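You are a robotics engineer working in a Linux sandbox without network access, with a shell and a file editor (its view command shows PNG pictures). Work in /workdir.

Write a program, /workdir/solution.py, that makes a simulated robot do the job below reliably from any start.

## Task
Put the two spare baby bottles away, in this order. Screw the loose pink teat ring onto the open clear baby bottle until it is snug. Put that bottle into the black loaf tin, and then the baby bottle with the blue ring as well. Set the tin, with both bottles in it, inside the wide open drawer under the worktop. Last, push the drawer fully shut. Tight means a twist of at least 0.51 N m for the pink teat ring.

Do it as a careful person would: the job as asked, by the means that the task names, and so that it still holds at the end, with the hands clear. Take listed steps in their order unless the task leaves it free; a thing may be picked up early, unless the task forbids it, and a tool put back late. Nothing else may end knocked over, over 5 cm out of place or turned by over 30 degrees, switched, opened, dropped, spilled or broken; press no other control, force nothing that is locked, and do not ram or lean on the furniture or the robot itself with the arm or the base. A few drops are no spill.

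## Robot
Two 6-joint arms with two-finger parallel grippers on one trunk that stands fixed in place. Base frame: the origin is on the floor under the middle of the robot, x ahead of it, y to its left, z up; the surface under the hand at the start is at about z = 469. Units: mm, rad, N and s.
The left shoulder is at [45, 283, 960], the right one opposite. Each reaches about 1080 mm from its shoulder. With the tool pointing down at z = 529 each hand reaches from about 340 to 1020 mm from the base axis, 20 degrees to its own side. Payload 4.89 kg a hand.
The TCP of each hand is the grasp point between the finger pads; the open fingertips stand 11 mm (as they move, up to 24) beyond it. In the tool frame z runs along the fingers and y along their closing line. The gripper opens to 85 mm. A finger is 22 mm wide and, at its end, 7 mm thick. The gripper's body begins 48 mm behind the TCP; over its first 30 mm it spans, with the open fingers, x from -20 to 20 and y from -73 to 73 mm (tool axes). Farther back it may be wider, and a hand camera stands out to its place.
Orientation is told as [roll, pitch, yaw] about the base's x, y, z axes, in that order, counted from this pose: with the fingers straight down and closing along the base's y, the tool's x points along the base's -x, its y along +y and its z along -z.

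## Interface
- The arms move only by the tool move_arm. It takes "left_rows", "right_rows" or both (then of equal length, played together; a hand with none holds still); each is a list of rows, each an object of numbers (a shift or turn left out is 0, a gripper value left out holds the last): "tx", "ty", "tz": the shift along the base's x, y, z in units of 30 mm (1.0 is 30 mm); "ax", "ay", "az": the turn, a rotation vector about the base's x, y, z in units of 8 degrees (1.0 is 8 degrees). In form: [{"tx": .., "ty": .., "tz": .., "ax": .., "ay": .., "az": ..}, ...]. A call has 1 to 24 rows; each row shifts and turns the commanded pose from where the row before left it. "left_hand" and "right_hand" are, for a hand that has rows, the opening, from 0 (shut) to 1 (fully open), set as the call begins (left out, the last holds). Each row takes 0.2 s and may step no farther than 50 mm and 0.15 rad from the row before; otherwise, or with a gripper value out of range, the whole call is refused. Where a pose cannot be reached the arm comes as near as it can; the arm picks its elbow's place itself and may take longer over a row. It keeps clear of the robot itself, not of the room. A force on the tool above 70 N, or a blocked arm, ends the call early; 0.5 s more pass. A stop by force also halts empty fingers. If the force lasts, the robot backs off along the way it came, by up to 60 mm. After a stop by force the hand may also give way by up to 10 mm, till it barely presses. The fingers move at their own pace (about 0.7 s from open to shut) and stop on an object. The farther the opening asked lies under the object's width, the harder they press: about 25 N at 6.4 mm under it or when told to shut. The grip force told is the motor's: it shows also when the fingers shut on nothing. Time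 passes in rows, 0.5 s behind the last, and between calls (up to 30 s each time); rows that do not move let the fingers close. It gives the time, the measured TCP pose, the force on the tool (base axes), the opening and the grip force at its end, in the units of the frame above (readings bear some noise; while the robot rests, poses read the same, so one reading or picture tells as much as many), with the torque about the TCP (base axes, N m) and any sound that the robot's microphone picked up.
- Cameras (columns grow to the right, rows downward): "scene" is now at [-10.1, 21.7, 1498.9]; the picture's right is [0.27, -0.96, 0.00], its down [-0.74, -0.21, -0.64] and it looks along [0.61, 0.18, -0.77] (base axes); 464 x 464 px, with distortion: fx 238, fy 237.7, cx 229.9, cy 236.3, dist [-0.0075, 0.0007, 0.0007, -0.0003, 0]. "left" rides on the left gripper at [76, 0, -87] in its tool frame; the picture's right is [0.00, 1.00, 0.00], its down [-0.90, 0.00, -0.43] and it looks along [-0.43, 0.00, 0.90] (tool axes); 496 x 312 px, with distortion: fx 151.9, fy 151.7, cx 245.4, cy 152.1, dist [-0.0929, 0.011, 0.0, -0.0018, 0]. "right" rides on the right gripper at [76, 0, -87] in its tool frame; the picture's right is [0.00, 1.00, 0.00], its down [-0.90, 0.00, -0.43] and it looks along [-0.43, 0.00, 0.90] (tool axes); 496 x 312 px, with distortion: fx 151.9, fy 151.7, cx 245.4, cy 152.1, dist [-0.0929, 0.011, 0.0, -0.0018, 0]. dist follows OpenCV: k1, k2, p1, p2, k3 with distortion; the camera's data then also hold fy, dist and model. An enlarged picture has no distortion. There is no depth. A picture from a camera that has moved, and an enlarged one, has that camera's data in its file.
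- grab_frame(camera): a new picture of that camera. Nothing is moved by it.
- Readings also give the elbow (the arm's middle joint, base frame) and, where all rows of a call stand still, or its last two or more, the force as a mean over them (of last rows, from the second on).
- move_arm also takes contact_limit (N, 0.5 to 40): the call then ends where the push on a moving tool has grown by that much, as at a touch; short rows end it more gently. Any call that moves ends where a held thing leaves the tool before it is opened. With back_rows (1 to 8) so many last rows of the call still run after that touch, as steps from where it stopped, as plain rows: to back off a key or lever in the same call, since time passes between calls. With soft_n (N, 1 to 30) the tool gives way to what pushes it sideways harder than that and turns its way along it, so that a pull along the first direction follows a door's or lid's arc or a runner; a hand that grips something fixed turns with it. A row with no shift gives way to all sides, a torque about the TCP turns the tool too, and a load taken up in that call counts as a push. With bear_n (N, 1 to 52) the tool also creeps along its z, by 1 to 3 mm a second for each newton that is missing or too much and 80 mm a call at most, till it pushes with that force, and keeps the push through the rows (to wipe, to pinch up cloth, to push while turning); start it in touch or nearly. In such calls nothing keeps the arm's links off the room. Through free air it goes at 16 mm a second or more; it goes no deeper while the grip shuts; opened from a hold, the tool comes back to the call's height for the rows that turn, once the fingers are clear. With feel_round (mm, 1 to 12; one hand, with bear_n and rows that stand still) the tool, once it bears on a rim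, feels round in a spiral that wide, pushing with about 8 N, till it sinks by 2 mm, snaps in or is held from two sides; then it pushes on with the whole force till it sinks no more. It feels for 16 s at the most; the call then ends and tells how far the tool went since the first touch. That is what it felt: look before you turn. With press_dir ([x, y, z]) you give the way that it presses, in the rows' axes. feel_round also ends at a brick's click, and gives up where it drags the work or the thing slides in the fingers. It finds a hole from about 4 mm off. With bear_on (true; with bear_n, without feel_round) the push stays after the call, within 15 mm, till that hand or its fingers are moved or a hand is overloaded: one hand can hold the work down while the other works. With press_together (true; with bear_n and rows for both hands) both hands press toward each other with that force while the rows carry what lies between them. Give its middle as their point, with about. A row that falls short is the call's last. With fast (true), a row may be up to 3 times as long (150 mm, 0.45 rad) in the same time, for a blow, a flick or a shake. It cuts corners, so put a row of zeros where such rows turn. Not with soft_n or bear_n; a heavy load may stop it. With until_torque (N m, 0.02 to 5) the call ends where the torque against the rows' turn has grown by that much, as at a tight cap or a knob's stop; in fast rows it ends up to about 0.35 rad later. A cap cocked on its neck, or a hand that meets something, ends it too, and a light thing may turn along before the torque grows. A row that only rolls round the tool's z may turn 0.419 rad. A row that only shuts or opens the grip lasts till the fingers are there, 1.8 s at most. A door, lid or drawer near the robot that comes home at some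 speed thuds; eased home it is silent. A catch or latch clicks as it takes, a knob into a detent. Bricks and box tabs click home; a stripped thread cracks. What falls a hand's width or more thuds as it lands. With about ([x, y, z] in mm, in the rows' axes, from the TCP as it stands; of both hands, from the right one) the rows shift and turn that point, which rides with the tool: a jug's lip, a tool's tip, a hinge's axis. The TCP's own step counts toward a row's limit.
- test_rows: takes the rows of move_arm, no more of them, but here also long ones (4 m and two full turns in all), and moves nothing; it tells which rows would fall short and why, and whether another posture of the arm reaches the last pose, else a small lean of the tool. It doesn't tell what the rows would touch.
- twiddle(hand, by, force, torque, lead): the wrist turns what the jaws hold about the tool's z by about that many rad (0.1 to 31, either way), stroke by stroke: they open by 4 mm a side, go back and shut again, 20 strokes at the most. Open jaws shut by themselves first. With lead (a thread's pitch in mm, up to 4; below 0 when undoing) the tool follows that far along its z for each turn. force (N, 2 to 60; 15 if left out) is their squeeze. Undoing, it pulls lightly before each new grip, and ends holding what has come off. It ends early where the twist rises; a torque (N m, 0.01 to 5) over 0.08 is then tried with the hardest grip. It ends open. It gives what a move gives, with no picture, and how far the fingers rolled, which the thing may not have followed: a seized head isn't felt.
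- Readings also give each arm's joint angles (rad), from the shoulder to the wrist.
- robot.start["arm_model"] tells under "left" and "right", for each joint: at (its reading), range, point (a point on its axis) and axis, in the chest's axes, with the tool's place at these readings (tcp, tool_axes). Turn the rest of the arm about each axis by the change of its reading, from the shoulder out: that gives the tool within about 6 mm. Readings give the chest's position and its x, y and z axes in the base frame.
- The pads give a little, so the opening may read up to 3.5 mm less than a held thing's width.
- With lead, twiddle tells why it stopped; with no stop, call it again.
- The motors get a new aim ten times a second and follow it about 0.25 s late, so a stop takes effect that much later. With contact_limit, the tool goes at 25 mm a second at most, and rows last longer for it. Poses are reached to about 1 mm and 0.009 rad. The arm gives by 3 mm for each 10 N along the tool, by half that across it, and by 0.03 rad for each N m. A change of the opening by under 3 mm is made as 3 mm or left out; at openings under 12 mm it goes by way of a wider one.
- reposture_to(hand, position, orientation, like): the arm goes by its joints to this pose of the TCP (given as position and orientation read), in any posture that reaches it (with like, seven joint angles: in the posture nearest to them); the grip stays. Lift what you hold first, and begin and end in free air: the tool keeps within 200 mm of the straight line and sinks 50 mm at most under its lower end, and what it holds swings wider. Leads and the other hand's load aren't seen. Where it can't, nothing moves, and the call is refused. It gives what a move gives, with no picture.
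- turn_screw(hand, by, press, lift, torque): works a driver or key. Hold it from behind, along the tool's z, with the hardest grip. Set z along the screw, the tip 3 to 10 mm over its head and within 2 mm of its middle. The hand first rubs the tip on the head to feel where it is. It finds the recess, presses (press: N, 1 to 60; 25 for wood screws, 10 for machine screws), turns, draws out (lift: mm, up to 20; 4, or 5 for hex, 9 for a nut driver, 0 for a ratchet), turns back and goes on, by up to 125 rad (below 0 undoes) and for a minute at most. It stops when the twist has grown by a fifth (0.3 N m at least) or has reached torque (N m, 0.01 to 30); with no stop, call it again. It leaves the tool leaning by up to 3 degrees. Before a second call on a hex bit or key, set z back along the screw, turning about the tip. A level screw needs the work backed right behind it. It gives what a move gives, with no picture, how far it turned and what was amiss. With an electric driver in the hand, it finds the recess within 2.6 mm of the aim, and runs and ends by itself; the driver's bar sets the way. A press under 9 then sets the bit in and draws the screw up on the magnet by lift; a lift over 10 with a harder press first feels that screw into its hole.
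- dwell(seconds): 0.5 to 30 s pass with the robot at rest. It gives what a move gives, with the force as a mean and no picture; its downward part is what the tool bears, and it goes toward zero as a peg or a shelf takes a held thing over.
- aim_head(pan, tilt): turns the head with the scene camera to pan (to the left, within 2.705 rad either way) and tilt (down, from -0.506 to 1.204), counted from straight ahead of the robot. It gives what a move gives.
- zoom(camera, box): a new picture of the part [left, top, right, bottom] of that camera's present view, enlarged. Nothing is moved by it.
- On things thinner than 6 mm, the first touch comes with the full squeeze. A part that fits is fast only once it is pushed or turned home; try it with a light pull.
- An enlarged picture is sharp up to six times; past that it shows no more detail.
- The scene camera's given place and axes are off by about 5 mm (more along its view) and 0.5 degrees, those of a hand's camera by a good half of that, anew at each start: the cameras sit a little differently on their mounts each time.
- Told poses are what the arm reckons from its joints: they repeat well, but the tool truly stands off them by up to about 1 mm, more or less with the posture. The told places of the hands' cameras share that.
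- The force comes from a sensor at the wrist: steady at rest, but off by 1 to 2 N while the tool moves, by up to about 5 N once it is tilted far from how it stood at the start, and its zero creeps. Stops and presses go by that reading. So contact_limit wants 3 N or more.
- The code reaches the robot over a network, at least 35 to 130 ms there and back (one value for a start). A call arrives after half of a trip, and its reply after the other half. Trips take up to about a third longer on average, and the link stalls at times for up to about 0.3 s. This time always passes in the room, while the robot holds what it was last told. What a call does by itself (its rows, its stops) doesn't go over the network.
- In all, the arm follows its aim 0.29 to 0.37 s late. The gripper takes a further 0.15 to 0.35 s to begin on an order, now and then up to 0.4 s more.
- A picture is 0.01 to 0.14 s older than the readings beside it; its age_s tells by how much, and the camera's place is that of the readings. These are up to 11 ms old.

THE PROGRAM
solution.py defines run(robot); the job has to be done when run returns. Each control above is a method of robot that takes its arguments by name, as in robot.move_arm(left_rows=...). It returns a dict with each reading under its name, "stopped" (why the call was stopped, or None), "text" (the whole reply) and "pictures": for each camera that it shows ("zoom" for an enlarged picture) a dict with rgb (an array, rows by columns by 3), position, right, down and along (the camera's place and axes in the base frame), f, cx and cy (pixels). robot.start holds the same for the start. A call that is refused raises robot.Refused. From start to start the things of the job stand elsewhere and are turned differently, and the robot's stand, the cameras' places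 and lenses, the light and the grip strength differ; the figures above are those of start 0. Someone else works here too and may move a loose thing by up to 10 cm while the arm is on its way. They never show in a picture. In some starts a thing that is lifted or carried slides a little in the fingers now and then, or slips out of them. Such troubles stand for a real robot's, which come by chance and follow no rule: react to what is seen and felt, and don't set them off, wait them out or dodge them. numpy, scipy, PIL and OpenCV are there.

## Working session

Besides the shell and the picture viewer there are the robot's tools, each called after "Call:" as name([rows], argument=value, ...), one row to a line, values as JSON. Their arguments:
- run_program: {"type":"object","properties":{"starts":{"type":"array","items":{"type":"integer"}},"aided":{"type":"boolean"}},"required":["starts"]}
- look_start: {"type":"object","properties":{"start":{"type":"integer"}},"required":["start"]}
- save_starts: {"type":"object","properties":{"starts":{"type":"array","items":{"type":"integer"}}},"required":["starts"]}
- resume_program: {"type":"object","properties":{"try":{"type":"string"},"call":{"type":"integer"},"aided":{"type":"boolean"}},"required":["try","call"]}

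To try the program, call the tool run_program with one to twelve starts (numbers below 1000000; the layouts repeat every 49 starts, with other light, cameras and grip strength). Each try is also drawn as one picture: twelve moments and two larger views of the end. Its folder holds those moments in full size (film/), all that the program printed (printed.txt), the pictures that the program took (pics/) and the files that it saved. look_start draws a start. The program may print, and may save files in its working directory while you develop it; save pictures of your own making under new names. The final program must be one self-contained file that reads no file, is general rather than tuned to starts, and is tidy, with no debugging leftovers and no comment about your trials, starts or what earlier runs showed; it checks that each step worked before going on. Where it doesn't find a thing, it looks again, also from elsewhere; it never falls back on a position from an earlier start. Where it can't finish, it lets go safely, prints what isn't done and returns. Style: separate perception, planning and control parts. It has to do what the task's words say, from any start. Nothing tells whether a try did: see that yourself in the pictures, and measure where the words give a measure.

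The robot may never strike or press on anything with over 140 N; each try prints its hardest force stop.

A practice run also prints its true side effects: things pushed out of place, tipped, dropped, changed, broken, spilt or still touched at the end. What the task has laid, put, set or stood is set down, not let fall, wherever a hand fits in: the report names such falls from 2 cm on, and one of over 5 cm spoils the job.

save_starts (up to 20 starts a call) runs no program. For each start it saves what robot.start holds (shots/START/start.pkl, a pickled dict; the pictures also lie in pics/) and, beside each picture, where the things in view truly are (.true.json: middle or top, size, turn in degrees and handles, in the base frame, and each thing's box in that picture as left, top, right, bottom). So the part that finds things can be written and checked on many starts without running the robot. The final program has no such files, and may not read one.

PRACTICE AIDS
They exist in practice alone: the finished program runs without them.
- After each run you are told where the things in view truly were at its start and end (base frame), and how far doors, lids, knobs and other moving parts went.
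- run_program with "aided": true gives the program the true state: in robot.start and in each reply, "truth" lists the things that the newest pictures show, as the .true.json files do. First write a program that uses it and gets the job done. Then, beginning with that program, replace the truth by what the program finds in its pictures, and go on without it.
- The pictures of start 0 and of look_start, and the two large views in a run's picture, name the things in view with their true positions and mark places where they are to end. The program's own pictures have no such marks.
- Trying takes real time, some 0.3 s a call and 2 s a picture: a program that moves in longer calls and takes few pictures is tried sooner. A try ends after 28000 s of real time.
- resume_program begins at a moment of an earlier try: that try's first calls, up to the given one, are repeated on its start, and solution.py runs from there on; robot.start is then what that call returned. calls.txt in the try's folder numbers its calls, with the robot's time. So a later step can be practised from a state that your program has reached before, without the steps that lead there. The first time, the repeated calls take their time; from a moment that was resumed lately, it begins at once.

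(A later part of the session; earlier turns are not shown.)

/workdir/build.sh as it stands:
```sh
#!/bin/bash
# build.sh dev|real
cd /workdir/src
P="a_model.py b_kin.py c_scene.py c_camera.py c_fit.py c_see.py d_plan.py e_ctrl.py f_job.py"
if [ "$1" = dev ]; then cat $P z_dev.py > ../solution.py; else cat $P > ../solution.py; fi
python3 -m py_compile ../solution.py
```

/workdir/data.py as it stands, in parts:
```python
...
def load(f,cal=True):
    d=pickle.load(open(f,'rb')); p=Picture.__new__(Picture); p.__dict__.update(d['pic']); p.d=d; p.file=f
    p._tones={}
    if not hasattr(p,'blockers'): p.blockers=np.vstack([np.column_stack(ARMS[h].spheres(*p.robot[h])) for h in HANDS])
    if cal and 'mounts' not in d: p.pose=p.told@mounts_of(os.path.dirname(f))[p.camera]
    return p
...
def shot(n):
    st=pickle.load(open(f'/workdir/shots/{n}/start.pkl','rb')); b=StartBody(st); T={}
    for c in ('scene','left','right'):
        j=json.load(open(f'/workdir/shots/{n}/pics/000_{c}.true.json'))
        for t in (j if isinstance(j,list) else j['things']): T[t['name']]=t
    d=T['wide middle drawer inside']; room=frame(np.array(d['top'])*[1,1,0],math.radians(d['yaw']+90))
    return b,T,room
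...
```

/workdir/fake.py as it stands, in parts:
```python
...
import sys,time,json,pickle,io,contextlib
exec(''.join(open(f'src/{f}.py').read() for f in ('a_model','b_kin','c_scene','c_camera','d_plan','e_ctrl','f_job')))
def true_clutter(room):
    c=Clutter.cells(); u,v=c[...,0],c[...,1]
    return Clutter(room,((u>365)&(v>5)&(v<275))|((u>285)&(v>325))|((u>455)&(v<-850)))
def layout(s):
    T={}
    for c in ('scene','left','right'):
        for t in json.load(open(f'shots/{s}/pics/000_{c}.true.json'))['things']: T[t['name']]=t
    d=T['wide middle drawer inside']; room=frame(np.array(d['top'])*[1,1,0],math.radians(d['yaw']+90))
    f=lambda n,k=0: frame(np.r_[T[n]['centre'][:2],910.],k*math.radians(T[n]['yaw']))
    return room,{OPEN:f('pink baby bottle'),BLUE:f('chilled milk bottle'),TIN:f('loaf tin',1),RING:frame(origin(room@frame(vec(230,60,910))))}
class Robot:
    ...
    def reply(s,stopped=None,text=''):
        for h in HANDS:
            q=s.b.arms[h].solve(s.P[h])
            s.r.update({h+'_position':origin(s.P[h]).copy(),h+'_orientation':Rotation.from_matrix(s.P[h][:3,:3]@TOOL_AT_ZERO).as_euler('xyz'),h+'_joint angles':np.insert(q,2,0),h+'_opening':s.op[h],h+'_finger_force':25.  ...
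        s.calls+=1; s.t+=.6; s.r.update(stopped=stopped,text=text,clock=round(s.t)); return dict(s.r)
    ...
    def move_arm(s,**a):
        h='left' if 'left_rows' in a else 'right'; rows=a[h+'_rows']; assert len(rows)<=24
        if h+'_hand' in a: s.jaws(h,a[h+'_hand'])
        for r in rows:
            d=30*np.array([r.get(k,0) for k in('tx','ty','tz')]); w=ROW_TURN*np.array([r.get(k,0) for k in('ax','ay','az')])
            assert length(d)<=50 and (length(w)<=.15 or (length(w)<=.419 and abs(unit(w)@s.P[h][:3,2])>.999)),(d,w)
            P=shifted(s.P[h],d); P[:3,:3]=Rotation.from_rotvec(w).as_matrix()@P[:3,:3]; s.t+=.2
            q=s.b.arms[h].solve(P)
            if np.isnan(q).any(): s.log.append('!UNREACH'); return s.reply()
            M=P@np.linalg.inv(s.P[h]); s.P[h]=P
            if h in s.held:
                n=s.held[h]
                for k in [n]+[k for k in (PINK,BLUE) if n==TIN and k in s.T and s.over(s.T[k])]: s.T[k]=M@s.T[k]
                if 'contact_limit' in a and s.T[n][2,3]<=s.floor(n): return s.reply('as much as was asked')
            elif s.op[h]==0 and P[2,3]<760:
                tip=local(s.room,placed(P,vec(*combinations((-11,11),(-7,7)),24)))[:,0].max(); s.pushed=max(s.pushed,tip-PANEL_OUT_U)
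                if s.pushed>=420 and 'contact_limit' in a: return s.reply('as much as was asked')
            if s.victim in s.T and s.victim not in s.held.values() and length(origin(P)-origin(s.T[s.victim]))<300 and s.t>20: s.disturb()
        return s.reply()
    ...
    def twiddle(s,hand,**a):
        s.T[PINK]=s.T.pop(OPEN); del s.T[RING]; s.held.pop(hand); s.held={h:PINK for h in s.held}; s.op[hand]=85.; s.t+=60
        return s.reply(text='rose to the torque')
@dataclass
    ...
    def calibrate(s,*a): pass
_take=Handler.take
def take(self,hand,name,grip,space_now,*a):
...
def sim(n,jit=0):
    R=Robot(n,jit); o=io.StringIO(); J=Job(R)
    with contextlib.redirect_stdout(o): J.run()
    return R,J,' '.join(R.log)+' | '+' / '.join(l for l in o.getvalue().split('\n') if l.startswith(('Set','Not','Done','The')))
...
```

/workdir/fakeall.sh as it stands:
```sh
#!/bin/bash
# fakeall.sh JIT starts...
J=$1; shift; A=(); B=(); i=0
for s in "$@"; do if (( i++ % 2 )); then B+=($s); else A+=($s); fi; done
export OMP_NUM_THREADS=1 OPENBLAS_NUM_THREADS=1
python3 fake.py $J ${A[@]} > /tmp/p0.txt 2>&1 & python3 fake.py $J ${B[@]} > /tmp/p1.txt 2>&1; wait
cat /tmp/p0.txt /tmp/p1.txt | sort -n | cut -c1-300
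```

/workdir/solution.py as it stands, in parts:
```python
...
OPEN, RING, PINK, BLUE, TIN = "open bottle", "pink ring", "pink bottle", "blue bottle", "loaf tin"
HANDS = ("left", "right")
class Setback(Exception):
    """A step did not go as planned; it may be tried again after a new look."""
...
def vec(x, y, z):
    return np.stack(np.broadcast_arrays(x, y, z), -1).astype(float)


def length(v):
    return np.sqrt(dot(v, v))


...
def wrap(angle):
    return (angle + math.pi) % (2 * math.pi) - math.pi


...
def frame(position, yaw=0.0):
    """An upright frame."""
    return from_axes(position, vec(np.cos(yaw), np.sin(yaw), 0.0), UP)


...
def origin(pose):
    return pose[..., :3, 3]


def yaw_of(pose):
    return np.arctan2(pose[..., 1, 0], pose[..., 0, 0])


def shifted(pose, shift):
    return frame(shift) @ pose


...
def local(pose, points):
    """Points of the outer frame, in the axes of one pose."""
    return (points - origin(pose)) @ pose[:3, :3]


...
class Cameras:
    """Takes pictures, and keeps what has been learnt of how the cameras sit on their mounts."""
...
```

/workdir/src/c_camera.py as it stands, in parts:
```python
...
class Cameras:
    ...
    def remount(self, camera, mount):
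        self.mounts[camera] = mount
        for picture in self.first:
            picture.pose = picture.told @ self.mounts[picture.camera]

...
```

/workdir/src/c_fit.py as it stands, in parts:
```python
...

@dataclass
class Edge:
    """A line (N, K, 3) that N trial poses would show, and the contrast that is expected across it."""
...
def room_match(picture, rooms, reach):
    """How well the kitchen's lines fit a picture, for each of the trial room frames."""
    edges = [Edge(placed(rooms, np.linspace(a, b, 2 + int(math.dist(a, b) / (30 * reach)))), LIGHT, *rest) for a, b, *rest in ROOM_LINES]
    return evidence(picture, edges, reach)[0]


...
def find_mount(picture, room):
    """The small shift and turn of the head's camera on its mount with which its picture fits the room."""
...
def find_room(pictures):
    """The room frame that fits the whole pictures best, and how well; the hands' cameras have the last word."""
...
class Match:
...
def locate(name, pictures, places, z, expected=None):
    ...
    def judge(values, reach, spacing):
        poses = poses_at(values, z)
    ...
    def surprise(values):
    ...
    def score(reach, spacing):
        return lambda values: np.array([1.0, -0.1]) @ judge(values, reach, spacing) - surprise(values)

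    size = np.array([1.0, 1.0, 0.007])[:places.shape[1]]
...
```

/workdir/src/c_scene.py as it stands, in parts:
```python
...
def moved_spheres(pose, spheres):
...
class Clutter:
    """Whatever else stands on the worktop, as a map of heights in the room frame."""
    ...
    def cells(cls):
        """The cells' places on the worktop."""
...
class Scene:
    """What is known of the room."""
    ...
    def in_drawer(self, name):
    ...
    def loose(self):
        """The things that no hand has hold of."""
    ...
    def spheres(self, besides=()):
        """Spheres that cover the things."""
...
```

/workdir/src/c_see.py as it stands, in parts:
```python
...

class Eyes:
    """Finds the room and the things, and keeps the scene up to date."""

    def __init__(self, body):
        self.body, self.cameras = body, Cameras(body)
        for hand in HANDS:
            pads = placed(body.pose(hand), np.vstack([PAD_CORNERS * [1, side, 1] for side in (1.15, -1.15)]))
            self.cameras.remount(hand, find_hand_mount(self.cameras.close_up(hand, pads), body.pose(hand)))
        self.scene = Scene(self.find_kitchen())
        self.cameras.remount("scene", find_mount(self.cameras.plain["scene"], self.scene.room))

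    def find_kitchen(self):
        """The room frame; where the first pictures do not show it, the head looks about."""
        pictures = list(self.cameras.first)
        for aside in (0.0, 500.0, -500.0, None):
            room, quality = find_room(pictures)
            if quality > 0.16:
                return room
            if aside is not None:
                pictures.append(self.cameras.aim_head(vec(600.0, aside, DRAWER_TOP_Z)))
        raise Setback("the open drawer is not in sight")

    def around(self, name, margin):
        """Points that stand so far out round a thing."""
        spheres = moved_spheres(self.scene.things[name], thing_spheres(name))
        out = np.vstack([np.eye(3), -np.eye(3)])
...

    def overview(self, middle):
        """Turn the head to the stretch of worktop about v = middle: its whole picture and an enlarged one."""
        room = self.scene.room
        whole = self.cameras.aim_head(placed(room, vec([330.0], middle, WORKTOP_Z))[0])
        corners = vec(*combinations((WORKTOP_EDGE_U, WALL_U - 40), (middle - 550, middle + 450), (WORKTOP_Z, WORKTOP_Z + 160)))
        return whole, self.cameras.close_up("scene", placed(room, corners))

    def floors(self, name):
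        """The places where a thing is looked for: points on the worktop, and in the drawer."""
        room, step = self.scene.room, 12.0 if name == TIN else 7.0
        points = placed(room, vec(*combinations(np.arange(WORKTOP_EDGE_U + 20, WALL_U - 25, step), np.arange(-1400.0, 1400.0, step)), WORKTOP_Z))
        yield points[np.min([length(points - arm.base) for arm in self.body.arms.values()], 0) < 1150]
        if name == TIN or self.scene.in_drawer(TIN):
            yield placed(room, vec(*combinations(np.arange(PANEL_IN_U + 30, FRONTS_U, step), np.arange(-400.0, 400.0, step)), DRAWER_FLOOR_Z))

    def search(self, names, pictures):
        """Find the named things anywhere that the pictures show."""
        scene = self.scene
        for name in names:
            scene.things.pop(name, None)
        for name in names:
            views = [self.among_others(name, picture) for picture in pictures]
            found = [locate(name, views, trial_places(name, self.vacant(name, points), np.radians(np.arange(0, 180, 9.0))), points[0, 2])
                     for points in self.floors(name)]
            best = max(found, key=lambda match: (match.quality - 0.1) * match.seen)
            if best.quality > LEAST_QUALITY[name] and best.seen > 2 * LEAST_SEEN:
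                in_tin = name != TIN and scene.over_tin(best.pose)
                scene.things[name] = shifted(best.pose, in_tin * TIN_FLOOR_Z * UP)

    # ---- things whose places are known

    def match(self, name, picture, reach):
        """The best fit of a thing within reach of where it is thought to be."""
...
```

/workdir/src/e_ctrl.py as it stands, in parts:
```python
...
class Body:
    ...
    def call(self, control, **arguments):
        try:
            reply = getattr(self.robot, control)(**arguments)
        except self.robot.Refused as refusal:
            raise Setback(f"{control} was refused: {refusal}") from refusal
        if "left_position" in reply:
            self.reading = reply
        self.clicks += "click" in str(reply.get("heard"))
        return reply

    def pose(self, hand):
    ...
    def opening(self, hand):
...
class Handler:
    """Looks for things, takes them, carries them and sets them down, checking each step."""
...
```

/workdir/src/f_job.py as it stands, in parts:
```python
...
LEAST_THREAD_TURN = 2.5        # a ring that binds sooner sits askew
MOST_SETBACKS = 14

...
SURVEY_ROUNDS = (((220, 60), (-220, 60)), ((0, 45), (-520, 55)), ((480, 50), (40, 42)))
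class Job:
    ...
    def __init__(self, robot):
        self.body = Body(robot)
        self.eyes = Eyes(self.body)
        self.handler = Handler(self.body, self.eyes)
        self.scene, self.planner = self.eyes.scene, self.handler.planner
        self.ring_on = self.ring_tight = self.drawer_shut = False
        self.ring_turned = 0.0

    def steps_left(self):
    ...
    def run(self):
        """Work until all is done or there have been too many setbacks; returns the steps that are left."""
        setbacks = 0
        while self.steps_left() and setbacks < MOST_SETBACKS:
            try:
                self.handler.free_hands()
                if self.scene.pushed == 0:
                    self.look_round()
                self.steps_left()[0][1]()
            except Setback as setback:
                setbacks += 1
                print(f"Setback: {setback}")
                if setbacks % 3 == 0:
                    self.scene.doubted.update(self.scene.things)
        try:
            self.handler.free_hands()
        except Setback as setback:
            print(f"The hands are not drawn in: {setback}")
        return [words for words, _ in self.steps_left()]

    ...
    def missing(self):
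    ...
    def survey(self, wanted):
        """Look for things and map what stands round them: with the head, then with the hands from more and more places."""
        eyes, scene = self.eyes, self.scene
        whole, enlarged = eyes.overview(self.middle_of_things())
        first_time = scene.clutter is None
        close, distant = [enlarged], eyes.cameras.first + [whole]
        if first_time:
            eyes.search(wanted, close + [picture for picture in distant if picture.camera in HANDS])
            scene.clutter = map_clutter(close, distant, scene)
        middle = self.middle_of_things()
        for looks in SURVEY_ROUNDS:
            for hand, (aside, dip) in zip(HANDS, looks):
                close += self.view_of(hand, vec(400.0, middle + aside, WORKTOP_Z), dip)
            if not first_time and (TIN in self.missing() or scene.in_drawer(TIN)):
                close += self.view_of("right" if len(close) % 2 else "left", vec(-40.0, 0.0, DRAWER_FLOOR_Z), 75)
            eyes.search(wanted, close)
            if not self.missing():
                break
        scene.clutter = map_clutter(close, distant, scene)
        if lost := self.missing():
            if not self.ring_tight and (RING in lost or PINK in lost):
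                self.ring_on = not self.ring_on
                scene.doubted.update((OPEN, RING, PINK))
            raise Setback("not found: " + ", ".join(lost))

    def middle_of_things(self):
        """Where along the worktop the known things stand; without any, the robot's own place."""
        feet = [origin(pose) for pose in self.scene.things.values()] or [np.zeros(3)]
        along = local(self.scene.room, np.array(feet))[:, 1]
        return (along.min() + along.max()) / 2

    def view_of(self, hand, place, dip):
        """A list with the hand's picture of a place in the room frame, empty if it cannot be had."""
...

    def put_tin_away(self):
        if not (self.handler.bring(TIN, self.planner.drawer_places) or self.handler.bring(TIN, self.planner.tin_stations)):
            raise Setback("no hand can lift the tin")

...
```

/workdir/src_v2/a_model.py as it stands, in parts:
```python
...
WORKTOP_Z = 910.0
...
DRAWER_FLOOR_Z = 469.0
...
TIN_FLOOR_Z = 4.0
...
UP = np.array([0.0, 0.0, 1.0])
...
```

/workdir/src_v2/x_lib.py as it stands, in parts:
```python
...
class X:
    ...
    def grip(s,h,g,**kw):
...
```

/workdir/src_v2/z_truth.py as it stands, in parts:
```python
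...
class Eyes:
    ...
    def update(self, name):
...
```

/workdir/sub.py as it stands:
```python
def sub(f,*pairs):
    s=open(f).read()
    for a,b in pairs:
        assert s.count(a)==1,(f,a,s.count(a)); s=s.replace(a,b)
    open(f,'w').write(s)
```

```bash
cd /workdir && python3 - <<'E'
from sub import sub
sub('src/e_ctrl.py',('''"click" in str(reply.get("heard"))''','''"click" in reply["text"]'''))
open('src/z_dev.py','w').write('''

import pickle, time, traceback
TRUE = {OPEN: 'pink baby bottle', PINK: 'pink baby bottle', BLUE: 'chilled milk bottle', TIN: 'loaf tin', RING: 'pink teat ring'}
class D: T = {}; n = 0; clock = 0; scene = None; tag = 'first'; fresh = (); log = open('log.txt', 'w')
def L(*a): print(f'{D.clock:6.1f}', *a, file=D.log, flush=True)
def _true(name):
    t = D.T.get(TRUE[name])
    return None if t is None else frame(np.r_[t['centre'][:2], t['foot_top_z'][0]], math.radians(t['yaw']) if name == TIN else 0.0)
def _err(name, pose):
    t = _true(name)
    if t is None: return 'at ' + str(local(D.scene.room, origin(pose)).round().astype(int))
    d = origin(pose) - origin(t); tilt = D.T[TRUE[name]]['tilt']
    return (f"err {length(d[:2]):.1f} dz {d[2]:.0f}" + (f" yaw {math.degrees(wrap(2 * (yaw_of(pose) - yaw_of(t))) / 2):.1f}" if name == TIN else '')
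            + (f' TILT {tilt}' if tilt > 2 else '') + (' BIG' if length(d[:2]) > 10 else '') + ('' if TRUE[name] in D.fresh else ' (stale)'))
def _wrap(cls, name):
    def deco(f):
        old = getattr(cls, name); setattr(cls, name, lambda self, *a, **k: f(old, self, *a, **k))
    return deco
@_wrap(Body, 'call')
def _(old, self, control, **a):
    r = old(self, control, **a); D.clock = r.get('clock', D.clock)
    if 'pictures' in r and r['pictures']: D.fresh = [t['name'] for t in r.get('truth', [])]
    for t in r.get('truth', []): D.T[t['name']] = t
    known = ('clock', 'left_', 'right_', 'chest', 'head pan', 'left joints', 'right joints')
    extra = [l[:130] for l in r['text'].split('\\n') if not l.startswith(known)]
    if control in ('move_arm', 'twiddle') and extra:
        h = a.get('hand') or ('left' if 'left_rows' in a else 'right')
        L(control, h, r[h + '_position'], r[h + '_wrist_force'], r[h + '_opening'], r[h + '_finger_force'], extra)
    return r
@_wrap(Cameras, '_picture')
def _(old, self, camera, data):
    p = old(self, camera, data); D.n += 1
    pickle.dump(dict(pic=dict(p.__dict__), mounts=dict(self.mounts), truth=dict(D.T), fresh=D.fresh, tool=None if camera == 'scene' else self.body.pose(camera),
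                     things=dict(D.scene.things) if D.scene else {}, room=D.scene.room if D.scene else None), open(f'p{D.n:03d}_{D.tag}.pkl', 'wb'))
    return p
@_wrap(Eyes, '__init__')
def _(old, self, body):
    for t in body.robot.start.get('truth', []): D.T[t['name']] = t
    old(self, body); D.scene = self.scene
    L('room', origin(self.scene.room).round(1), round(math.degrees(yaw_of(self.scene.room)), 2), D.T.get('wide middle drawer inside', {}).get('top'), {c: origin(m).round(1).tolist() for c, m in self.cameras.mounts.items()})
@_wrap(Eyes, 'overview')
def _(old, self, *a): D.tag = 'survey'; return old(self, *a)
@_wrap(Eyes, 'watch')
def _(old, self): D.tag = 'watch'; old(self)
@_wrap(Eyes, 'sight')
def _(old, self, name, hand): D.tag = 'sight_' + name.replace(' ', ''); return old(self, name, hand)
_locate = locate
def locate(*a):
    D.match = _locate(*a); D.matches = getattr(D, 'matches', [])[-7:] + [(a[0], D.match)]; return D.match
@_wrap(Eyes, 'search')
def _(old, self, names, pictures):
    D.matches = []; t = time.time(); old(self, names, pictures)
    L(f'search {len(pictures)} pics {time.time() - t:.0f}s:', '; '.join(f"{n} q{m.quality:.2f} s{m.seen:.1f} {_err(n, m.pose)}" for n, m in D.matches if m.seen > 0 and (m.pose[2, 3] > 900 or m.quality > .2)))
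@_wrap(Eyes, 'notice_moves')
def _(old, self, picture):
    was = dict(self.scene.things); old(self, picture)
    for n, p in self.scene.things.items():
        if length(origin(p) - origin(was[n])) > 1: L('MOVED', f'p{D.n}', picture.camera, n, (origin(p) - origin(was[n])).round(), _err(n, p))
@_wrap(Eyes, 'inspect')
def _(old, self, name, hand):
    D.tag = 'inspect_' + name.replace(' ', ''); was = self.scene.things[name]
    try: old(self, name, hand)
    finally: L('inspect', f'p{D.n}', hand, name, f"q{D.match.quality:.2f} s{D.match.seen:.2f} shift {length(origin(D.match.pose) - origin(was)):.1f}", _err(name, D.match.pose))
_pinpoint = pinpoint
def pinpoint(name, pictures, foot):
    f, q = _pinpoint(name, pictures, foot); L('pinpoint', name, f'q{q:.2f} shift {length(f - foot):.1f}', f.round(1), _err(name, frame(f))); return f, q
_ring = ring_in_hand
def ring_in_hand(picture, foot):
    f, s = _ring(picture, foot); L('ring in hand', (f - foot).round(1), f'slid {s:.1f}', _err(RING, frame(f))); return f, s
_map = map_clutter
def map_clutter(close, distant, scene):
    c = _map(close, distant, scene); pickle.dump((c.heights, scene.room, dict(scene.things)), open(f'clutter{D.n:03d}.pkl', 'wb')); return c
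@_wrap(Handler, 'take')
def _(old, self, hand, name, grip, *a):
    L('take', hand, name, f'p{math.degrees(math.asin(min(1, -grip[2, 2]))):.0f} slack {self.planner.slack}'); old(self, hand, name, grip, *a)
    L('took', f"{self.body.opening(hand)} mm {self.body.reading[hand + '_finger_force']:.0f} N")
_si = Setback.__init__
def _si2(self, *a): _si(self, *a); L('SETBACK', *a)
Setback.__init__ = _si2
_run = run
def run(robot):
    t = time.process_time()
    try: _run(robot)
    finally: print(f'clock {D.clock:.0f} cpu {time.process_time() - t:.0f} pics {D.n}')
''')
E
./build.sh dev && python3 -m pyflakes solution.py 2>/dev/null | head; cat > t_x.py <<'E'
from data import *
for n in range(int(sys.argv[1]),52,2):
    b,T,room=shot(n); c=Cameras(b); r,q=find_room(c.first)
    wrong=np.mean([room_match(p,shifted(r,vec(60,90,0))[None],1.6) for p in c.first if p.camera in HANDS])
    print(f'{q:.2f}/{wrong:.2f}',end=' ',flush=True)
E
echo ok
```

```text
ok
```

Call:
run_program(starts=[100], aided=true)

```text
start 100: the program crashed; ended at 0 s after 2 calls; force stops 0; side effects: none; picture: runs/017_start100/film.png
truly, at the start (base frame, mm): pink baby bottle middle [955.0, 152.0, 966.0], turned 162.0 degrees; loaf tin top [965.0, -157.0, 914.0], turned -2.0 degrees; chilled milk bottle middle [756.0, -422.0, 966.0], turned 125.0 degrees; loaf tin middle [965.0, -157.0, 945.0], turned -2.0 degrees; wide middle drawer inside top [540.0, 230.0, 469.0], turned -90.0 degrees; wide middle drawer middle [473.0, 230.0, 519.0], slid to 420.0 (shut 0.0, open 420.0); pink teat ring middle [770.0, 290.0, 935.0], turned -90.0 degrees
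truly, at the end (base frame, mm): pink baby bottle middle [955.0, 152.0, 966.0], turned 162.0 degrees; loaf tin top [965.0, -157.0, 914.0], turned -2.0 degrees; chilled milk bottle middle [756.0, -422.0, 966.0], turned 125.0 degrees; loaf tin middle [965.0, -157.0, 945.0], turned -2.0 degrees; wide middle drawer inside top [540.0, 230.0, 469.0], turned -90.0 degrees; wide middle drawer middle [473.0, 230.0, 519.0], slid to 420.0 (shut 0.0, open 420.0); pink teat ring middle [770.0, 290.0, 935.0], turned -90.0 degrees
truly, parts that move: wide middle drawer slides from 0 (shut) to 420 (open) mm: 420 at the start, 420 to 420 on the way, 420 at the end
clock 0 cpu 3 pics 5
Traceback (most recent call last):
  File "solution.py", line 2200, in run
    try: _run(robot)
         ~~~~^^^^^^^
  File "solution.py", line 2112, in run
    left = Job(robot).run()
  File "solution.py", line 1902, in run
    self.handler.free_hands()
    ~~~~~~~~~~~~~~~~~~~~~~~^^
  File "solution.py", line 1861, in free_hands
    self.rest(hand)
    ~~~~~~~~~^^^^^^
  File "solution.py", line 1710, in rest
    poses = self.planner.rest_poses(hand)
  File "solution.py", line 1323, in rest_poses
    room = self.space(hand, FULL_OPENING, travelling=True).at_poses(poses)
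  File "solution.py", line 1038, in at_poses
    return self.at_joints(self.arm.solve(poses))
           ~~~~~~~~~~~~~~^^^^^^^^^^^^^^^^^^^^^^^
  File "solution.py", line 1034, in at_joints
    room[reached] = np.minimum(room[reached], self._gaps(joints[reached]))
                                              ~~~~~~~~~~^^^^^^^^^^^^^^^^^
  File "solution.py", line 1069, in _gaps
    gaps = [(self.clutter.distance(centres) - radii).min(1) + self.slack]
             ^^^^^^^^^^^^^^^^^^^^^
AttributeError: 'NoneType' object has no attribute 'distance'
```

```bash
cd /workdir && python3 - <<'E'
from sub import sub
sub('src/c_see.py',
('''        self.cameras.remount("scene", find_mount(self.cameras.plain["scene"], self.scene.room))
''','''        self.cameras.remount("scene", find_mount(self.cameras.plain["scene"], self.scene.room))
        self.middle = local(self.scene.room, np.zeros(3))[1]       # where along the worktop to look
        self.glance()
'''),
('''    def overview(self, middle):
        """Turn the head to the stretch of worktop about v = middle: its whole picture and an enlarged one."""
        room = self.scene.room
''','''    def glance(self):
        """Get a first idea of the worktop without moving an arm."""
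        whole, enlarged = self.overview()
        self.search([TIN, BLUE, RING, OPEN], [enlarged] + [self.cameras.plain[hand] for hand in HANDS])
        self.scene.clutter = map_clutter([enlarged], self.cameras.first + [whole], self.scene)
        self.scene.doubted.update(self.scene.things)

    def overview(self):
        """Turn the head to the worktop: its whole picture and an enlarged one."""
        room, middle = self.scene.room, self.middle
'''),
('''                scene.things[name] = shifted(best.pose, in_tin * TIN_FLOOR_Z * UP)
''','''                scene.things[name] = shifted(best.pose, in_tin * TIN_FLOOR_Z * UP)
        if along := [local(scene.room, origin(pose))[1] for name, pose in scene.things.items() if name != OPEN]:
            self.middle = (min(along) + max(along)) / 2
'''))
sub('src/f_job.py',
('''        whole, enlarged = eyes.overview(self.middle_of_things())
        first_time = scene.clutter is None
        close, distant = [enlarged], eyes.cameras.first + [whole]
        if first_time:
            eyes.search(wanted, close + [picture for picture in distant if picture.camera in HANDS])
            scene.clutter = map_clutter(close, distant, scene)
        middle = self.middle_of_things()
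        for looks in SURVEY_ROUNDS:
            for hand, (aside, dip) in zip(HANDS, looks):
                close += self.view_of(hand, vec(400.0, middle + aside, WORKTOP_Z), dip)
            if not first_time and (TIN in self.missing() or scene.in_drawer(TIN)):
                close += self.view_of("right" if len(close) % 2 else "left", vec(-40.0, 0.0, DRAWER_FLOOR_Z), 75)
''','''        whole, enlarged = eyes.overview()
        close, distant, middle = [enlarged], eyes.cameras.first + [whole], eyes.middle
        for looks in SURVEY_ROUNDS:
            for hand, (aside, dip) in zip(HANDS, looks):
                close += self.view_of(hand, vec(400.0, middle + aside, WORKTOP_Z), dip)
                if self.drawer_used:
                    close += self.view_of(hand, vec(-40.0, 0.0, DRAWER_FLOOR_Z), 75)
'''),
('''    def middle_of_things(self):
        """Where along the worktop the known things stand; without any, the robot's own place."""
        feet = [origin(pose) for pose in self.scene.things.values()] or [np.zeros(3)]
        along = local(self.scene.room, np.array(feet))[:, 1]
        return (along.min() + along.max()) / 2

''',''),
("self.ring_on = self.ring_tight = self.drawer_shut = False","self.ring_on = self.ring_tight = self.drawer_used = self.drawer_shut = False"),
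('''    def put_tin_away(self):
''','''    def put_tin_away(self):
        self.drawer_used = True
'''))
sub('src/z_dev.py',('''    old(self, body); D.scene = self.scene
''','''    old(self, body)
'''),('''def _(old, self, *a): D.tag = 'survey'; return old(self, *a)''','''def _(old, self, *a): D.tag = 'survey'; D.scene = self.scene; return old(self, *a)'''))
E
./build.sh dev
```

```text
(no output)
```

Call:
run_program(starts=[100], aided=true)

```text
start 100: the program ran to its end; ended at 504 s after 223 calls; force stops 0; side effects: none; picture: runs/018_start100/film.png
truly, at the start (base frame, mm): pink baby bottle middle [955.0, 152.0, 966.0], turned 162.0 degrees; loaf tin top [965.0, -157.0, 914.0], turned -2.0 degrees; chilled milk bottle middle [756.0, -422.0, 966.0], turned 125.0 degrees; loaf tin middle [965.0, -157.0, 945.0], turned -2.0 degrees; wide middle drawer inside top [540.0, 230.0, 469.0], turned -90.0 degrees; wide middle drawer middle [473.0, 230.0, 519.0], slid to 420.0 (shut 0.0, open 420.0); pink teat ring middle [770.0, 290.0, 935.0], turned -90.0 degrees
truly, at the end (base frame, mm): pink baby bottle middle [964.0, 221.0, 529.0], turned -177.0 degrees; chilled milk bottle middle [839.0, 224.0, 529.0], turned 157.0 degrees; loaf tin middle [904.0, 227.0, 504.0], turned 1.0 degrees; wide middle drawer middle [893.0, 230.0, 519.0], slid to -0.0 (shut 0.0, open 420.0)
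truly, parts that move: wide middle drawer slides from 0 (shut) to 420 (open) mm: 420 at the start, -0 to 420 on the way, -0 at the end; wide top drawer slides from 0 (shut) to 420 (open) mm: 0 at the start, 0 to 0 on the way, 0 at the end
Done.
clock 504 cpu 65 pics 69
```

```bash
cd /workdir && cut -c1-230 runs/018_start100/log.txt
```

```text
   4.0 search 3 pics 7s: loaf tin q0.63 s0.8 err 2.8 dz 0 yaw 1.6; loaf tin q0.27 s2.0 err 600.7 dz -441 yaw -87.9 BIG; blue bottle q0.55 s2.0 err 3.0 dz 0; pink ring q0.48 s2.8 err 2.5 dz 0; open bottle q0.42 s1.5 err 12.0 dz 0 B
   4.0 room [537.4 228.1   0. ] 0.35 [540.0, 230.0, 469.0] {'scene': [1.8, -0.4, -13.5], 'left': [-0.9, 0.5, -4.1], 'right': [0.2, -2.8, -5.3]}
  37.0 search 3 pics 8s: loaf tin q0.59 s3.0 err 2.6 dz 0 yaw 0.4; blue bottle q0.59 s2.0 err 1.7 dz 0; pink ring q0.55 s2.3 err 4.2 dz 0 (stale); open bottle q0.48 s3.0 err 4.2 dz 0
  37.0 take right open bottle p35 slack 0.0
  59.1 inspect p13 right open bottle q0.47 s1.00 shift 5.6 err 1.3 dz 0
  62.9 inspect p15 right open bottle q0.36 s1.00 shift 4.5 err 3.1 dz 0
  71.0 took 59.6 mm 41 N
  80.8 move_arm right [820.2, 153.4, 977.6] [-0.4, 1.0, 1.6] 59.6 41.9 ["stopped in row 10 (right hand): the force on the tool changed by as much as was asked; the commanded pose now lies on the row's li"]
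  86.4 inspect p18 right open bottle q0.35 s1.00 shift 0.1 err 3.7 dz 0
  94.6 take right open bottle p25 slack 0.0
 104.6 inspect p21 right open bottle q0.48 s1.00 shift 4.8 err 1.1 dz 0
 108.8 inspect p23 right open bottle q0.37 s1.00 shift 5.4 err 4.2 dz 0
 118.4 took 59.6 mm 42 N
 139.1 pinpoint open bottle q0.34 shift 3.8 [826.2 157.5 910. ] err 0.9 dz 0
 139.1 take left pink ring p90 slack 0.0
 148.3 inspect p28 left pink ring q0.70 s1.00 shift 3.4 err 0.8 dz 0
 151.1 inspect p30 left pink ring q0.63 s1.00 shift 0.7 err 1.1 dz 0
 161.1 took 52.1 mm 42 N
 166.7 ring in hand [ 1.2 -1.1  0. ] slid -2.7 err 1.0 dz 0
 172.4 move_arm left [824.8, 158.5, 1045.1] [0.6, 0.1, 1.6] 52.1 41.8 ["stopped in row 10 (left hand): the force on the tool changed by as much as was asked; the commanded pose now lies on the row's lin"]
 179.0 move_arm left [824.9, 156.2, 1037.4] [0.5, 0.2, 0.6] 52.1 41.6 ['the left tool went since the first touch: [0.0, -2.3, -7.6]', 'stopped in row 2 (left hand): it sank and bears again, or is held from two sides; the commanded
 213.8 twiddle left [823.4, 153.2, 1037.2] [0.8, 0.2, 1.0] 64.9 0.1 ['fingers rolled: 4.608', 'strokes: 4', 'stopped: the twist at the wrist rose to the torque asked for']
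 216.2 inspect p34 left pink bottle q0.63 s1.00 shift 4.0 err 0.4 dz 0
 235.9 take right loaf tin p61 slack 0.0
 245.8 inspect p37 right loaf tin q0.50 s1.00 shift 1.5 err 2.0 dz 0 yaw 0.8
 248.8 inspect p39 right loaf tin q0.54 s0.89 shift 4.3 err 3.5 dz 0 yaw 0.4
 258.1 took 10.1 mm 41 N
 266.3 move_arm right [946.8, -222.0, 972.6] [-1.2, 0.6, -0.8] 10.1 41.8 ["stopped in row 11 (right hand): the force on the tool changed by as much as was asked; the commanded pose now lies on the row's li"]
 271.9 inspect p42 right loaf tin q0.51 s0.91 shift 2.5 err 2.4 dz 0 yaw -0.8
 278.6 take right pink bottle p45 slack 0.0
 285.6 inspect p45 right pink bottle q0.57 s1.00 shift 0.7 err 0.3 dz 0
 288.3 inspect p47 right pink bottle q0.56 s1.00 shift 0.4 err 0.7 dz 0
 297.9 took 52.1 mm 42 N
 305.0 inspect p50 right loaf tin q0.57 s0.50 shift 2.3 err 2.8 dz 0 yaw -1.4
 316.8 move_arm right [1020.9, -209.3, 1029.6] [-0.9, 0.3, 0.6] 52.1 41.5 ["stopped in row 11 (right hand): the force on the tool changed by as much as was asked; the commanded pose now lies on the row's li"]
 322.2 inspect p52 right pink bottle q0.54 s1.00 shift 1.1 err 0.6 dz 0
 329.1 take right blue bottle p60 slack 0.0
 334.4 inspect p55 right blue bottle q0.60 s1.00 shift 2.1 err 0.6 dz 0
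 336.8 inspect p57 right blue bottle q0.58 s1.00 shift 0.1 err 0.6 dz 0
 346.7 took 52.1 mm 42 N
 353.7 inspect p60 right loaf tin q0.57 s0.65 shift 1.4 err 2.5 dz 0 yaw -0.7
 365.5 move_arm right [917.1, -137.9, 1032.1] [-1.0, -0.3, 1.3] 52.1 41.8 ["stopped in row 11 (right hand): the force on the tool changed by as much as was asked; the commanded pose now lies on the row's li"]
 370.7 inspect p62 right blue bottle q0.57 s1.00 shift 0.9 err 0.7 dz 0
 377.7 take right loaf tin p68 slack 0.0
 382.7 inspect p65 right loaf tin q0.45 s0.71 shift 1.8 err 4.0 dz 0 yaw 0.1
 386.1 inspect p67 right loaf tin q0.46 s0.69 shift 1.3 err 3.0 dz 0 yaw 0.3
 395.7 took 10.1 mm 42 N
 416.0 move_arm right [483.6, 168.1, 533.8] [-0.4, -0.1, -0.8] 10.1 42.0 ["stopped in row 9 (right hand): the force on the tool changed by as much as was asked; the commanded pose now lies on the row's lin"]
 421.6 inspect p69 right loaf tin q0.44 s0.69 shift 5.2 err 4.0 dz 0 yaw 0.1
 489.7 move_arm right [674.1, 228.2, 674.5] [-4.3, 0.1, 1.0] 0.0 33.5 ['heard: click', "stopped in row 10 (right hand): the force on the tool changed by as much as was asked; the commanded pose now lies on the row's li"]
```

```bash
cd /workdir && python3 - <<'E'
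from sub import sub
sub('src/c_fit.py',
('''        return lambda values: np.array([1.0, -0.1]) @ judge(values, reach, spacing) - surprise(values)
''','''        return lambda values: np.array([1.0, -CHANCE_QUALITY[name]]) @ judge(values, reach, spacing) - surprise(values)
'''),
('''@dataclass
class Match:''','''# How well a thing's edges may fit where it is not.
CHANCE_QUALITY = {TIN: 0.2, OPEN: 0.1, RING: 0.15, PINK: 0.15, BLUE: 0.15}


@dataclass
class Match:'''))
sub('src/c_see.py',
('''    def floors(self, name):
        """The places where a thing is looked for: points on the worktop, and in the drawer."""''','''    def floors(self, name, drawer_too):
        """The places where a thing is looked for: points on the worktop, and perhaps in the drawer."""'''),
("        if name == TIN or self.scene.in_drawer(TIN):","        if drawer_too:"),
("    def search(self, names, pictures):","    def search(self, names, pictures, drawer_too=False):"),
("self.floors(name)]","self.floors(name, drawer_too)]"),
("(match.quality - 0.1) * match.seen","(match.quality - CHANCE_QUALITY[name]) * match.seen"))
sub('src/f_job.py',("eyes.search(wanted, close)","eyes.search(wanted, close, self.drawer_used)"))
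sub('src/z_dev.py',("def _(old, self, names, pictures):\n    D.matches = []; t = time.time(); old(self, names, pictures)","def _(old, self, names, pictures, *a):\n    D.matches = []; t = time.time(); old(self, names, pictures, *a)"))
s=open('fake.py').read()
s=s.replace("('a_model','b_kin','c_scene','c_camera','d_plan','e_ctrl','f_job')","('a_model','b_kin','c_scene','d_plan','e_ctrl','f_job')")
i=s.index('def true_clutter'); j=s.index('def layout')
s=s[:i]+'''import glob,os
HM=pickle.load(open(os.environ.get('HM') or sorted(glob.glob('runs/018_start100/clutter*.pkl'))[-1],'rb'))[0]
def true_clutter(room,things={}):
    h=HM.copy(); c=Clutter.cells()[...,:2]
    for x,y,_,r in moved_spheres(np.linalg.inv(room),Scene(room,None,things).spheres()): h[length(c-[x,y])<r+15]=0
    return Clutter(room,h)
def map_clutter(c,d,scene): return true_clutter(scene.room,scene.things)
'''+s[j:]
i=s.index('@dataclass\nclass Sighting'); j=s.index('_take=Handler.take')
s=s[:i]+'''class Eyes:
    def __init__(s,body):
        s.w=body.robot; s.scene=Scene(s.w.room,true_clutter(s.w.room,s.w.T)); s.cameras=s; s.first=[]
        v=[local(s.w.room,origin(p))[1] for n,p in s.w.T.items() if n!=OPEN]; s.middle=(min(v)+max(v))/2
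    def update(s,n):
        p=s.w.T[n].copy(); s.scene.things[n]=p if n==TIN or n not in s.scene.things else frame(origin(p),yaw_of(s.scene.things[n]))
    def overview(s): return 0,0
    def whole(s,h): s.w.log.append('L'+h[0]); return 0
    def search(s,names,p,d):
        for n in names: s.update(n)
    def watch(s):
        for n in s.scene.loose():
            if n in s.w.T: s.update(n)
    def inspect(s,n,h): s.update(n)
    def sight(s,n,h): return 0
    def pinpoint(s,n,p): s.update(n); return origin(s.w.T[n]).copy()
    def ring_offset(s,h): return np.zeros(3)
'''+s[j:]
s=s.replace("""        s.T[PINK]=s.T.pop(OPEN); del s.T[RING]; s.held.pop(hand); s.held={h:PINK for h in s.held}; s.op[hand]=85.; s.t+=60
        return s.reply(text='rose to the torque')""","""        s.T[PINK]=s.T.pop(OPEN); del s.T[RING]; s.held.pop(hand,None); s.held={h:PINK for h in s.held}; s.op[hand]=65.; s.t+=60
        return dict(s.reply(text='rose to the torque'),**{'fingers rolled':4.4})""")
s=s.replace("return s.reply('as much as was asked')\n            if s.victim","return s.reply('as much as was asked','click')\n            if s.victim")
s=s.replace("with contextlib.redirect_stdout(o): J.run()","with contextlib.redirect_stdout(o): print('Not done' if J.run() else 'Done')")
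open('fake.py','w').write(s)
E
time ./fakeall.sh 0 $(seq 0 48)
```

```text
Still running in the background as job /tmp/bash_jobs.1000/c4e15eb3dff2 (pid 6249).
```

```bash
cat /tmp/p0.txt /tmp/p1.txt | sort -n | cut -c1-260
```

```text
0 12s T364 c129 Ll Lr ob:lp35r28 ob:rp25r35 pr:lp90r35 pb:lp75r35 bb:rp60r35 lt:rp68r26 | Done
1 27s T363 c129 Ll Lr ob:lp35r35 ob:rp25r35 pr:lp90r35 pb:rp60r35 bb:rp30r29 lt:rp68r26 | Done
2 19s T394 c144 Ll Lr ob:lp35r35 ob:rp25r34 pr:lp90r35 lt:rp61r35 pb:rp45r35 bb:rp60r35 lt:rp68r26 | Done
3 13s T365 c129 Ll Lr ob:rp25r35 pr:lp90r35 lt:rp68r35 pb:rp45r35 bb:rp60r35 lt:rp68r26 | Done
4 11s T361 c129 Ll Lr ob:rp25r35 pr:lp90r35 lt:rp61r35 pb:rp45r35 bb:rp60r35 lt:rp68r26 | Done
5 17s T324 c120 Ll Lr ob:rp45r35 ob:lp25r35 pr:rp90r35 pb:rp45r35 bb:rp75r35 lt:rp68r22 | Done
6 25s T387 c141 Ll Lr ob:rp35r35 ob:rp25r35 pr:lp90r35 lt:rp61r35 pb:rp45r35 bb:rp60r35 lt:rp68r26 | Done
7 9s T360 c127 Ll Lr ob:rp25r35 pr:lp90r30 lt:rp47r35 pb:lp45r35 bb:rp45r35 lt:rp68r26 | Done
8 16s T355 c127 Ll Lr ob:lp35r35 ob:rp25r35 pr:lp90r35 pb:rp60r35 bb:rp60r35 lt:lp68r26 | Done
9 9s T332 c114 Ll Lr ob:rp25r35 pr:lp90r35 pb:rp60r35 bb:rp45r35 lt:rp68r26 | Done
10 14s T395 c142 Ll Lr ob:lp35r35 ob:rp25r35 pr:lp90r35 lt:rp61r35 pb:rp45r35 bb:rp60r35 lt:rp68r26 | Done
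11 12s T362 c129 Ll Lr ob:lp35r19 ob:rp25r34 pr:lp90r35 pb:rp60r35 bb:rp75r35 lt:rp68r26 | Done
12 14s T358 c127 Ll Lr ob:rp45r35 ob:rp25r35 pr:lp90r35 pb:rp60r35 bb:rp75r35 lt:lp68r26 | Done
13 27s T389 c143 Ll Lr ob:rp35r35 ob:rp25r34 pr:lp90r35 lt:rp61r35 pb:rp45r35 bb:rp60r35 lt:rp68r24 | Done
14 20s T357 c128 Ll Lr ob:lp35r35 ob:rp25r35 pr:lp90r35 pb:rp75r35 bb:rp60r35 lt:lp68r26 | Done
15 12s T364 c129 Ll Lr ob:rp45r34 ob:rp25r35 pr:lp90r35 pb:rp60r35 bb:rp30r26 lt:rp68r26 | Done
16 17s T391 c143 Ll Lr ob:lp35r35 ob:rp25r34 pr:lp90r35 lt:rp61r33 pb:rp45r35 bb:rp75r35 lt:rp68r26 | Done
17 28s T354 c138 Ll Lr ob:rp55r25 ob:lp25r34 pr:rp90r31 lt:rp68r34 pb:rp45r35 bb:rp60r35 lt:rp68r26 | Done
18 14s T334 c123 Ll Lr ob:rp35r32 ob:lp25r34 pr:rp90r35 pb:rp90r35 bb:rp45r35 lt:rp68r26 | Done
19 21s T387 c140 Ll Lr ob:lp35r35 ob:rp25r35 pr:lp90r35 lt:rp61r35 pb:rp30r35 bb:rp45r35 lt:rp68r26 | Done
20 16s T364 c127 Ll Lr ob:lp35r35 ob:rp25r35 pr:lp90r35 pb:rp30r35 bb:rp45r35 lt:rp68r26 | Done
21 13s T389 c140 Ll Lr ob:lp35r10 ob:rp25r35 pr:lp90r35 lt:rp68r35 pb:rp45r35 bb:rp60r35 lt:rp68r26 | Done
23 19s T333 c126 Ll Lr ob:rp45r35 ob:lp25r35 pr:rp90r35 pb:rp45r35 bb:rp60r35 lt:rp68r26 | Done
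25 40s T935 c456 Ll Lr ob:rp25r35 pr:lp90r35 ob:rp25r35 pr:lp90r35 ob:rp25r35 pr:lp90r35 Ll Lr ob:rp25r35 pr:lp90r35 ob:rp25r35 pr:lp90r35 ob:rp25r35 pr:lp90r35 Ll Lr ob:rp25r35 pr:lp90r35 ob:rp25r35 pr:lp90r35 ob:rp25r35 pr:lp90r35 Ll Lr ob:rp25r35 pr:lp90r35
27 15s T362 c128 Ll Lr ob:lp35r35 ob:rp25r35 pr:lp90r35 pb:rp60r35 bb:rp45r34 lt:rp68r26 | Done
29 8s T334 c115 Ll Lr ob:rp25r35 pr:lp90r35 pb:rp30r35 bb:rp45r35 lt:rp68r26 | Done
31 21s T382 c140 Ll Lr ob:lp35r35 ob:rp25r35 pr:lp90r35 lt:lp61r35 pb:rp45r35 bb:rp60r35 lt:lp68r26 | Done
33 31s T362 c130 Ll Lr ob:rp35r35 ob:rp25r35 pr:lp90r35 pb:rp75r35 bb:rp60r35 lt:rp68r26 | Done
35 32s T388 c143 Ll Lr ob:lp35r35 ob:rp25r34 pr:lp90r35 lt:rp68r35 pb:lp45r35 bb:rp60r35 lt:lp68r26 | Done
37 12s T365 c128 Ll Lr ob:lp35r10 ob:rp25r35 pr:lp90r35 pb:lp45r35 bb:rp60r35 lt:lp68r26 | Done
39 30s T388 c143 Ll Lr ob:lp35r35 ob:rp25r34 pr:lp90r35 lt:rp68r35 pb:rp45r35 bb:rp60r35 lt:rp68r26 | Done
41 30s T390 c143 Ll Lr ob:rp35r35 ob:rp25r34 pr:lp90r35 lt:lp61r35 pb:lp60r35 bb:rp60r35 lt:lp68r26 | Done
43 30s T393 c142 Ll Lr ob:rp35r35 ob:rp25r35 pr:lp90r35 lt:rp61r35 pb:lp30r35 bb:rp45r35 lt:rp68r26 | Done
45 13s T370 c132 Ll Lr ob:lp35r35 ob:rp25r23 pr:lp90r16 pb:rp30r15 bb:rp60r35 lt:rp68r26 | Done
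47 15s T359 c127 Ll Lr ob:lp35r33 ob:rp25r35 pr:lp90r35 pb:rp60r35 bb:rp75r35 lt:rp68r26 | Done
```

```bash
cd /workdir && kill -- -$(cat /tmp/bash_jobs.1000/c4e15eb3dff2/pid); grep "^25" /tmp/p1.txt | cut -c400-900; python3 - <<'E'
from sub import sub
sub('src/f_job.py',
('''        setbacks = 0
        while self.steps_left() and setbacks < MOST_SETBACKS:
            try:
''','''        setbacks = 0
        for _ in range(MOST_MOVES):
            if not self.steps_left() or setbacks >= MOST_SETBACKS:
                break
            try:
'''),("MOST_SETBACKS = 14","MOST_MOVES, MOST_SETBACKS = 32, 14"))
s=open('fake.py').read()
s=s.replace("def true_clutter","MOST_MOVES=int(os.environ.get('MM',11))\ndef true_clutter",1)
open('fake.py','w').write(s)
E
cat t_why.py; timeout 550 ./fakeall.sh 0 22 36 24 26 28 30 32 34 38 40 42 44 46 48
```

```text
 ring / Setback: there is no way to carry the pink ring / Setback: there is no way to carry the pink ring / Setback: there is no way to carry the pink ring / Setback: there is no way to carry the pink ring / Setback: there is no way to carry the pink ring / Setback: there is no way to carry the pink ring / Setback: there is no way to carry the pink ring / Setback: there is no way to carry the pink ring / Setback: there is no way to carry the pink ring / Setback: there is no way to carry the pink 
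from fake import *
import fake
def why(space,pose):
    j=space.arm.solve(pose)
    if space.arm.leeway(j)<=0: return 'unreach %.0f'%space.arm.leeway(j)
    pose,links,lr=space.arm.links(j[None])
    carried=placed(pose,space.carried[:,:3]); c=np.concatenate([links,carried],1); r=np.r_[lr,space.carried[:,3]]
    o={'lee':(float(space.arm.leeway(j)),-1)}
    g=(space.clutter.distance(c)-r)[0]; o['clutter']=(g.min(),g.argmin())
    for name,block,half in space.boxes:
        p=space._part(name); g=(box_distance(block,half,c[:,p])-r[p])[0]; o[name]=(g.min(),g.argmin())
    for name,balls in space.balls:
        p=space._part(name); o[name]=(ball_gaps(c[:,p],r[p],balls[:,:3],balls[:,3])[0],-1)
    o['self']=(ball_gaps(carried,space.carried[:,3],links[:,:17],lr[:17])[0],-1)
    return ' '.join(f'{k}:{v[0]:.0f}#{v[1]}' for k,v in sorted(o.items(),key=lambda kv:kv[1][0])[:2])
if __name__=='__main__':
    fake.MOST_SETBACKS=1
    c0=Planner.carry
    def carry(self,hand,name,grip,goals,costs):
        r=c0(self,hand,name,grip,goals,costs)
        if r is None and name==RING:
            sp=self.carrying_space(hand,name,grip); t=goals[0]@np.linalg.inv(self.scene.things[name])@grip
            print('placings',[(round(v),round(t,2)) for v,e,t in self.placings(hand,name,grip,goals,costs)],why(sp,grip),'|',why(sp,t),self.taking_space(hand,name,self.without(name)).approaches(t[None])[1],file=sys.stderr)
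        return r
    Planner.carry=carry
    f0=Planner.free_way
    def fw(self,hand,goal,load=None):
        r=f0(self,hand,goal,load)
        if r is None:
            sp=self.space(hand,85,travelling=True); print('noway',why(sp,self.body.pose(hand)),'|',why(sp,goal),origin(goal),file=sys.stderr)
        return r
    Planner.free_way=fw
    for n in map(int,sys.argv[2:]): print(sim(n,int(sys.argv[1]))[2])
```

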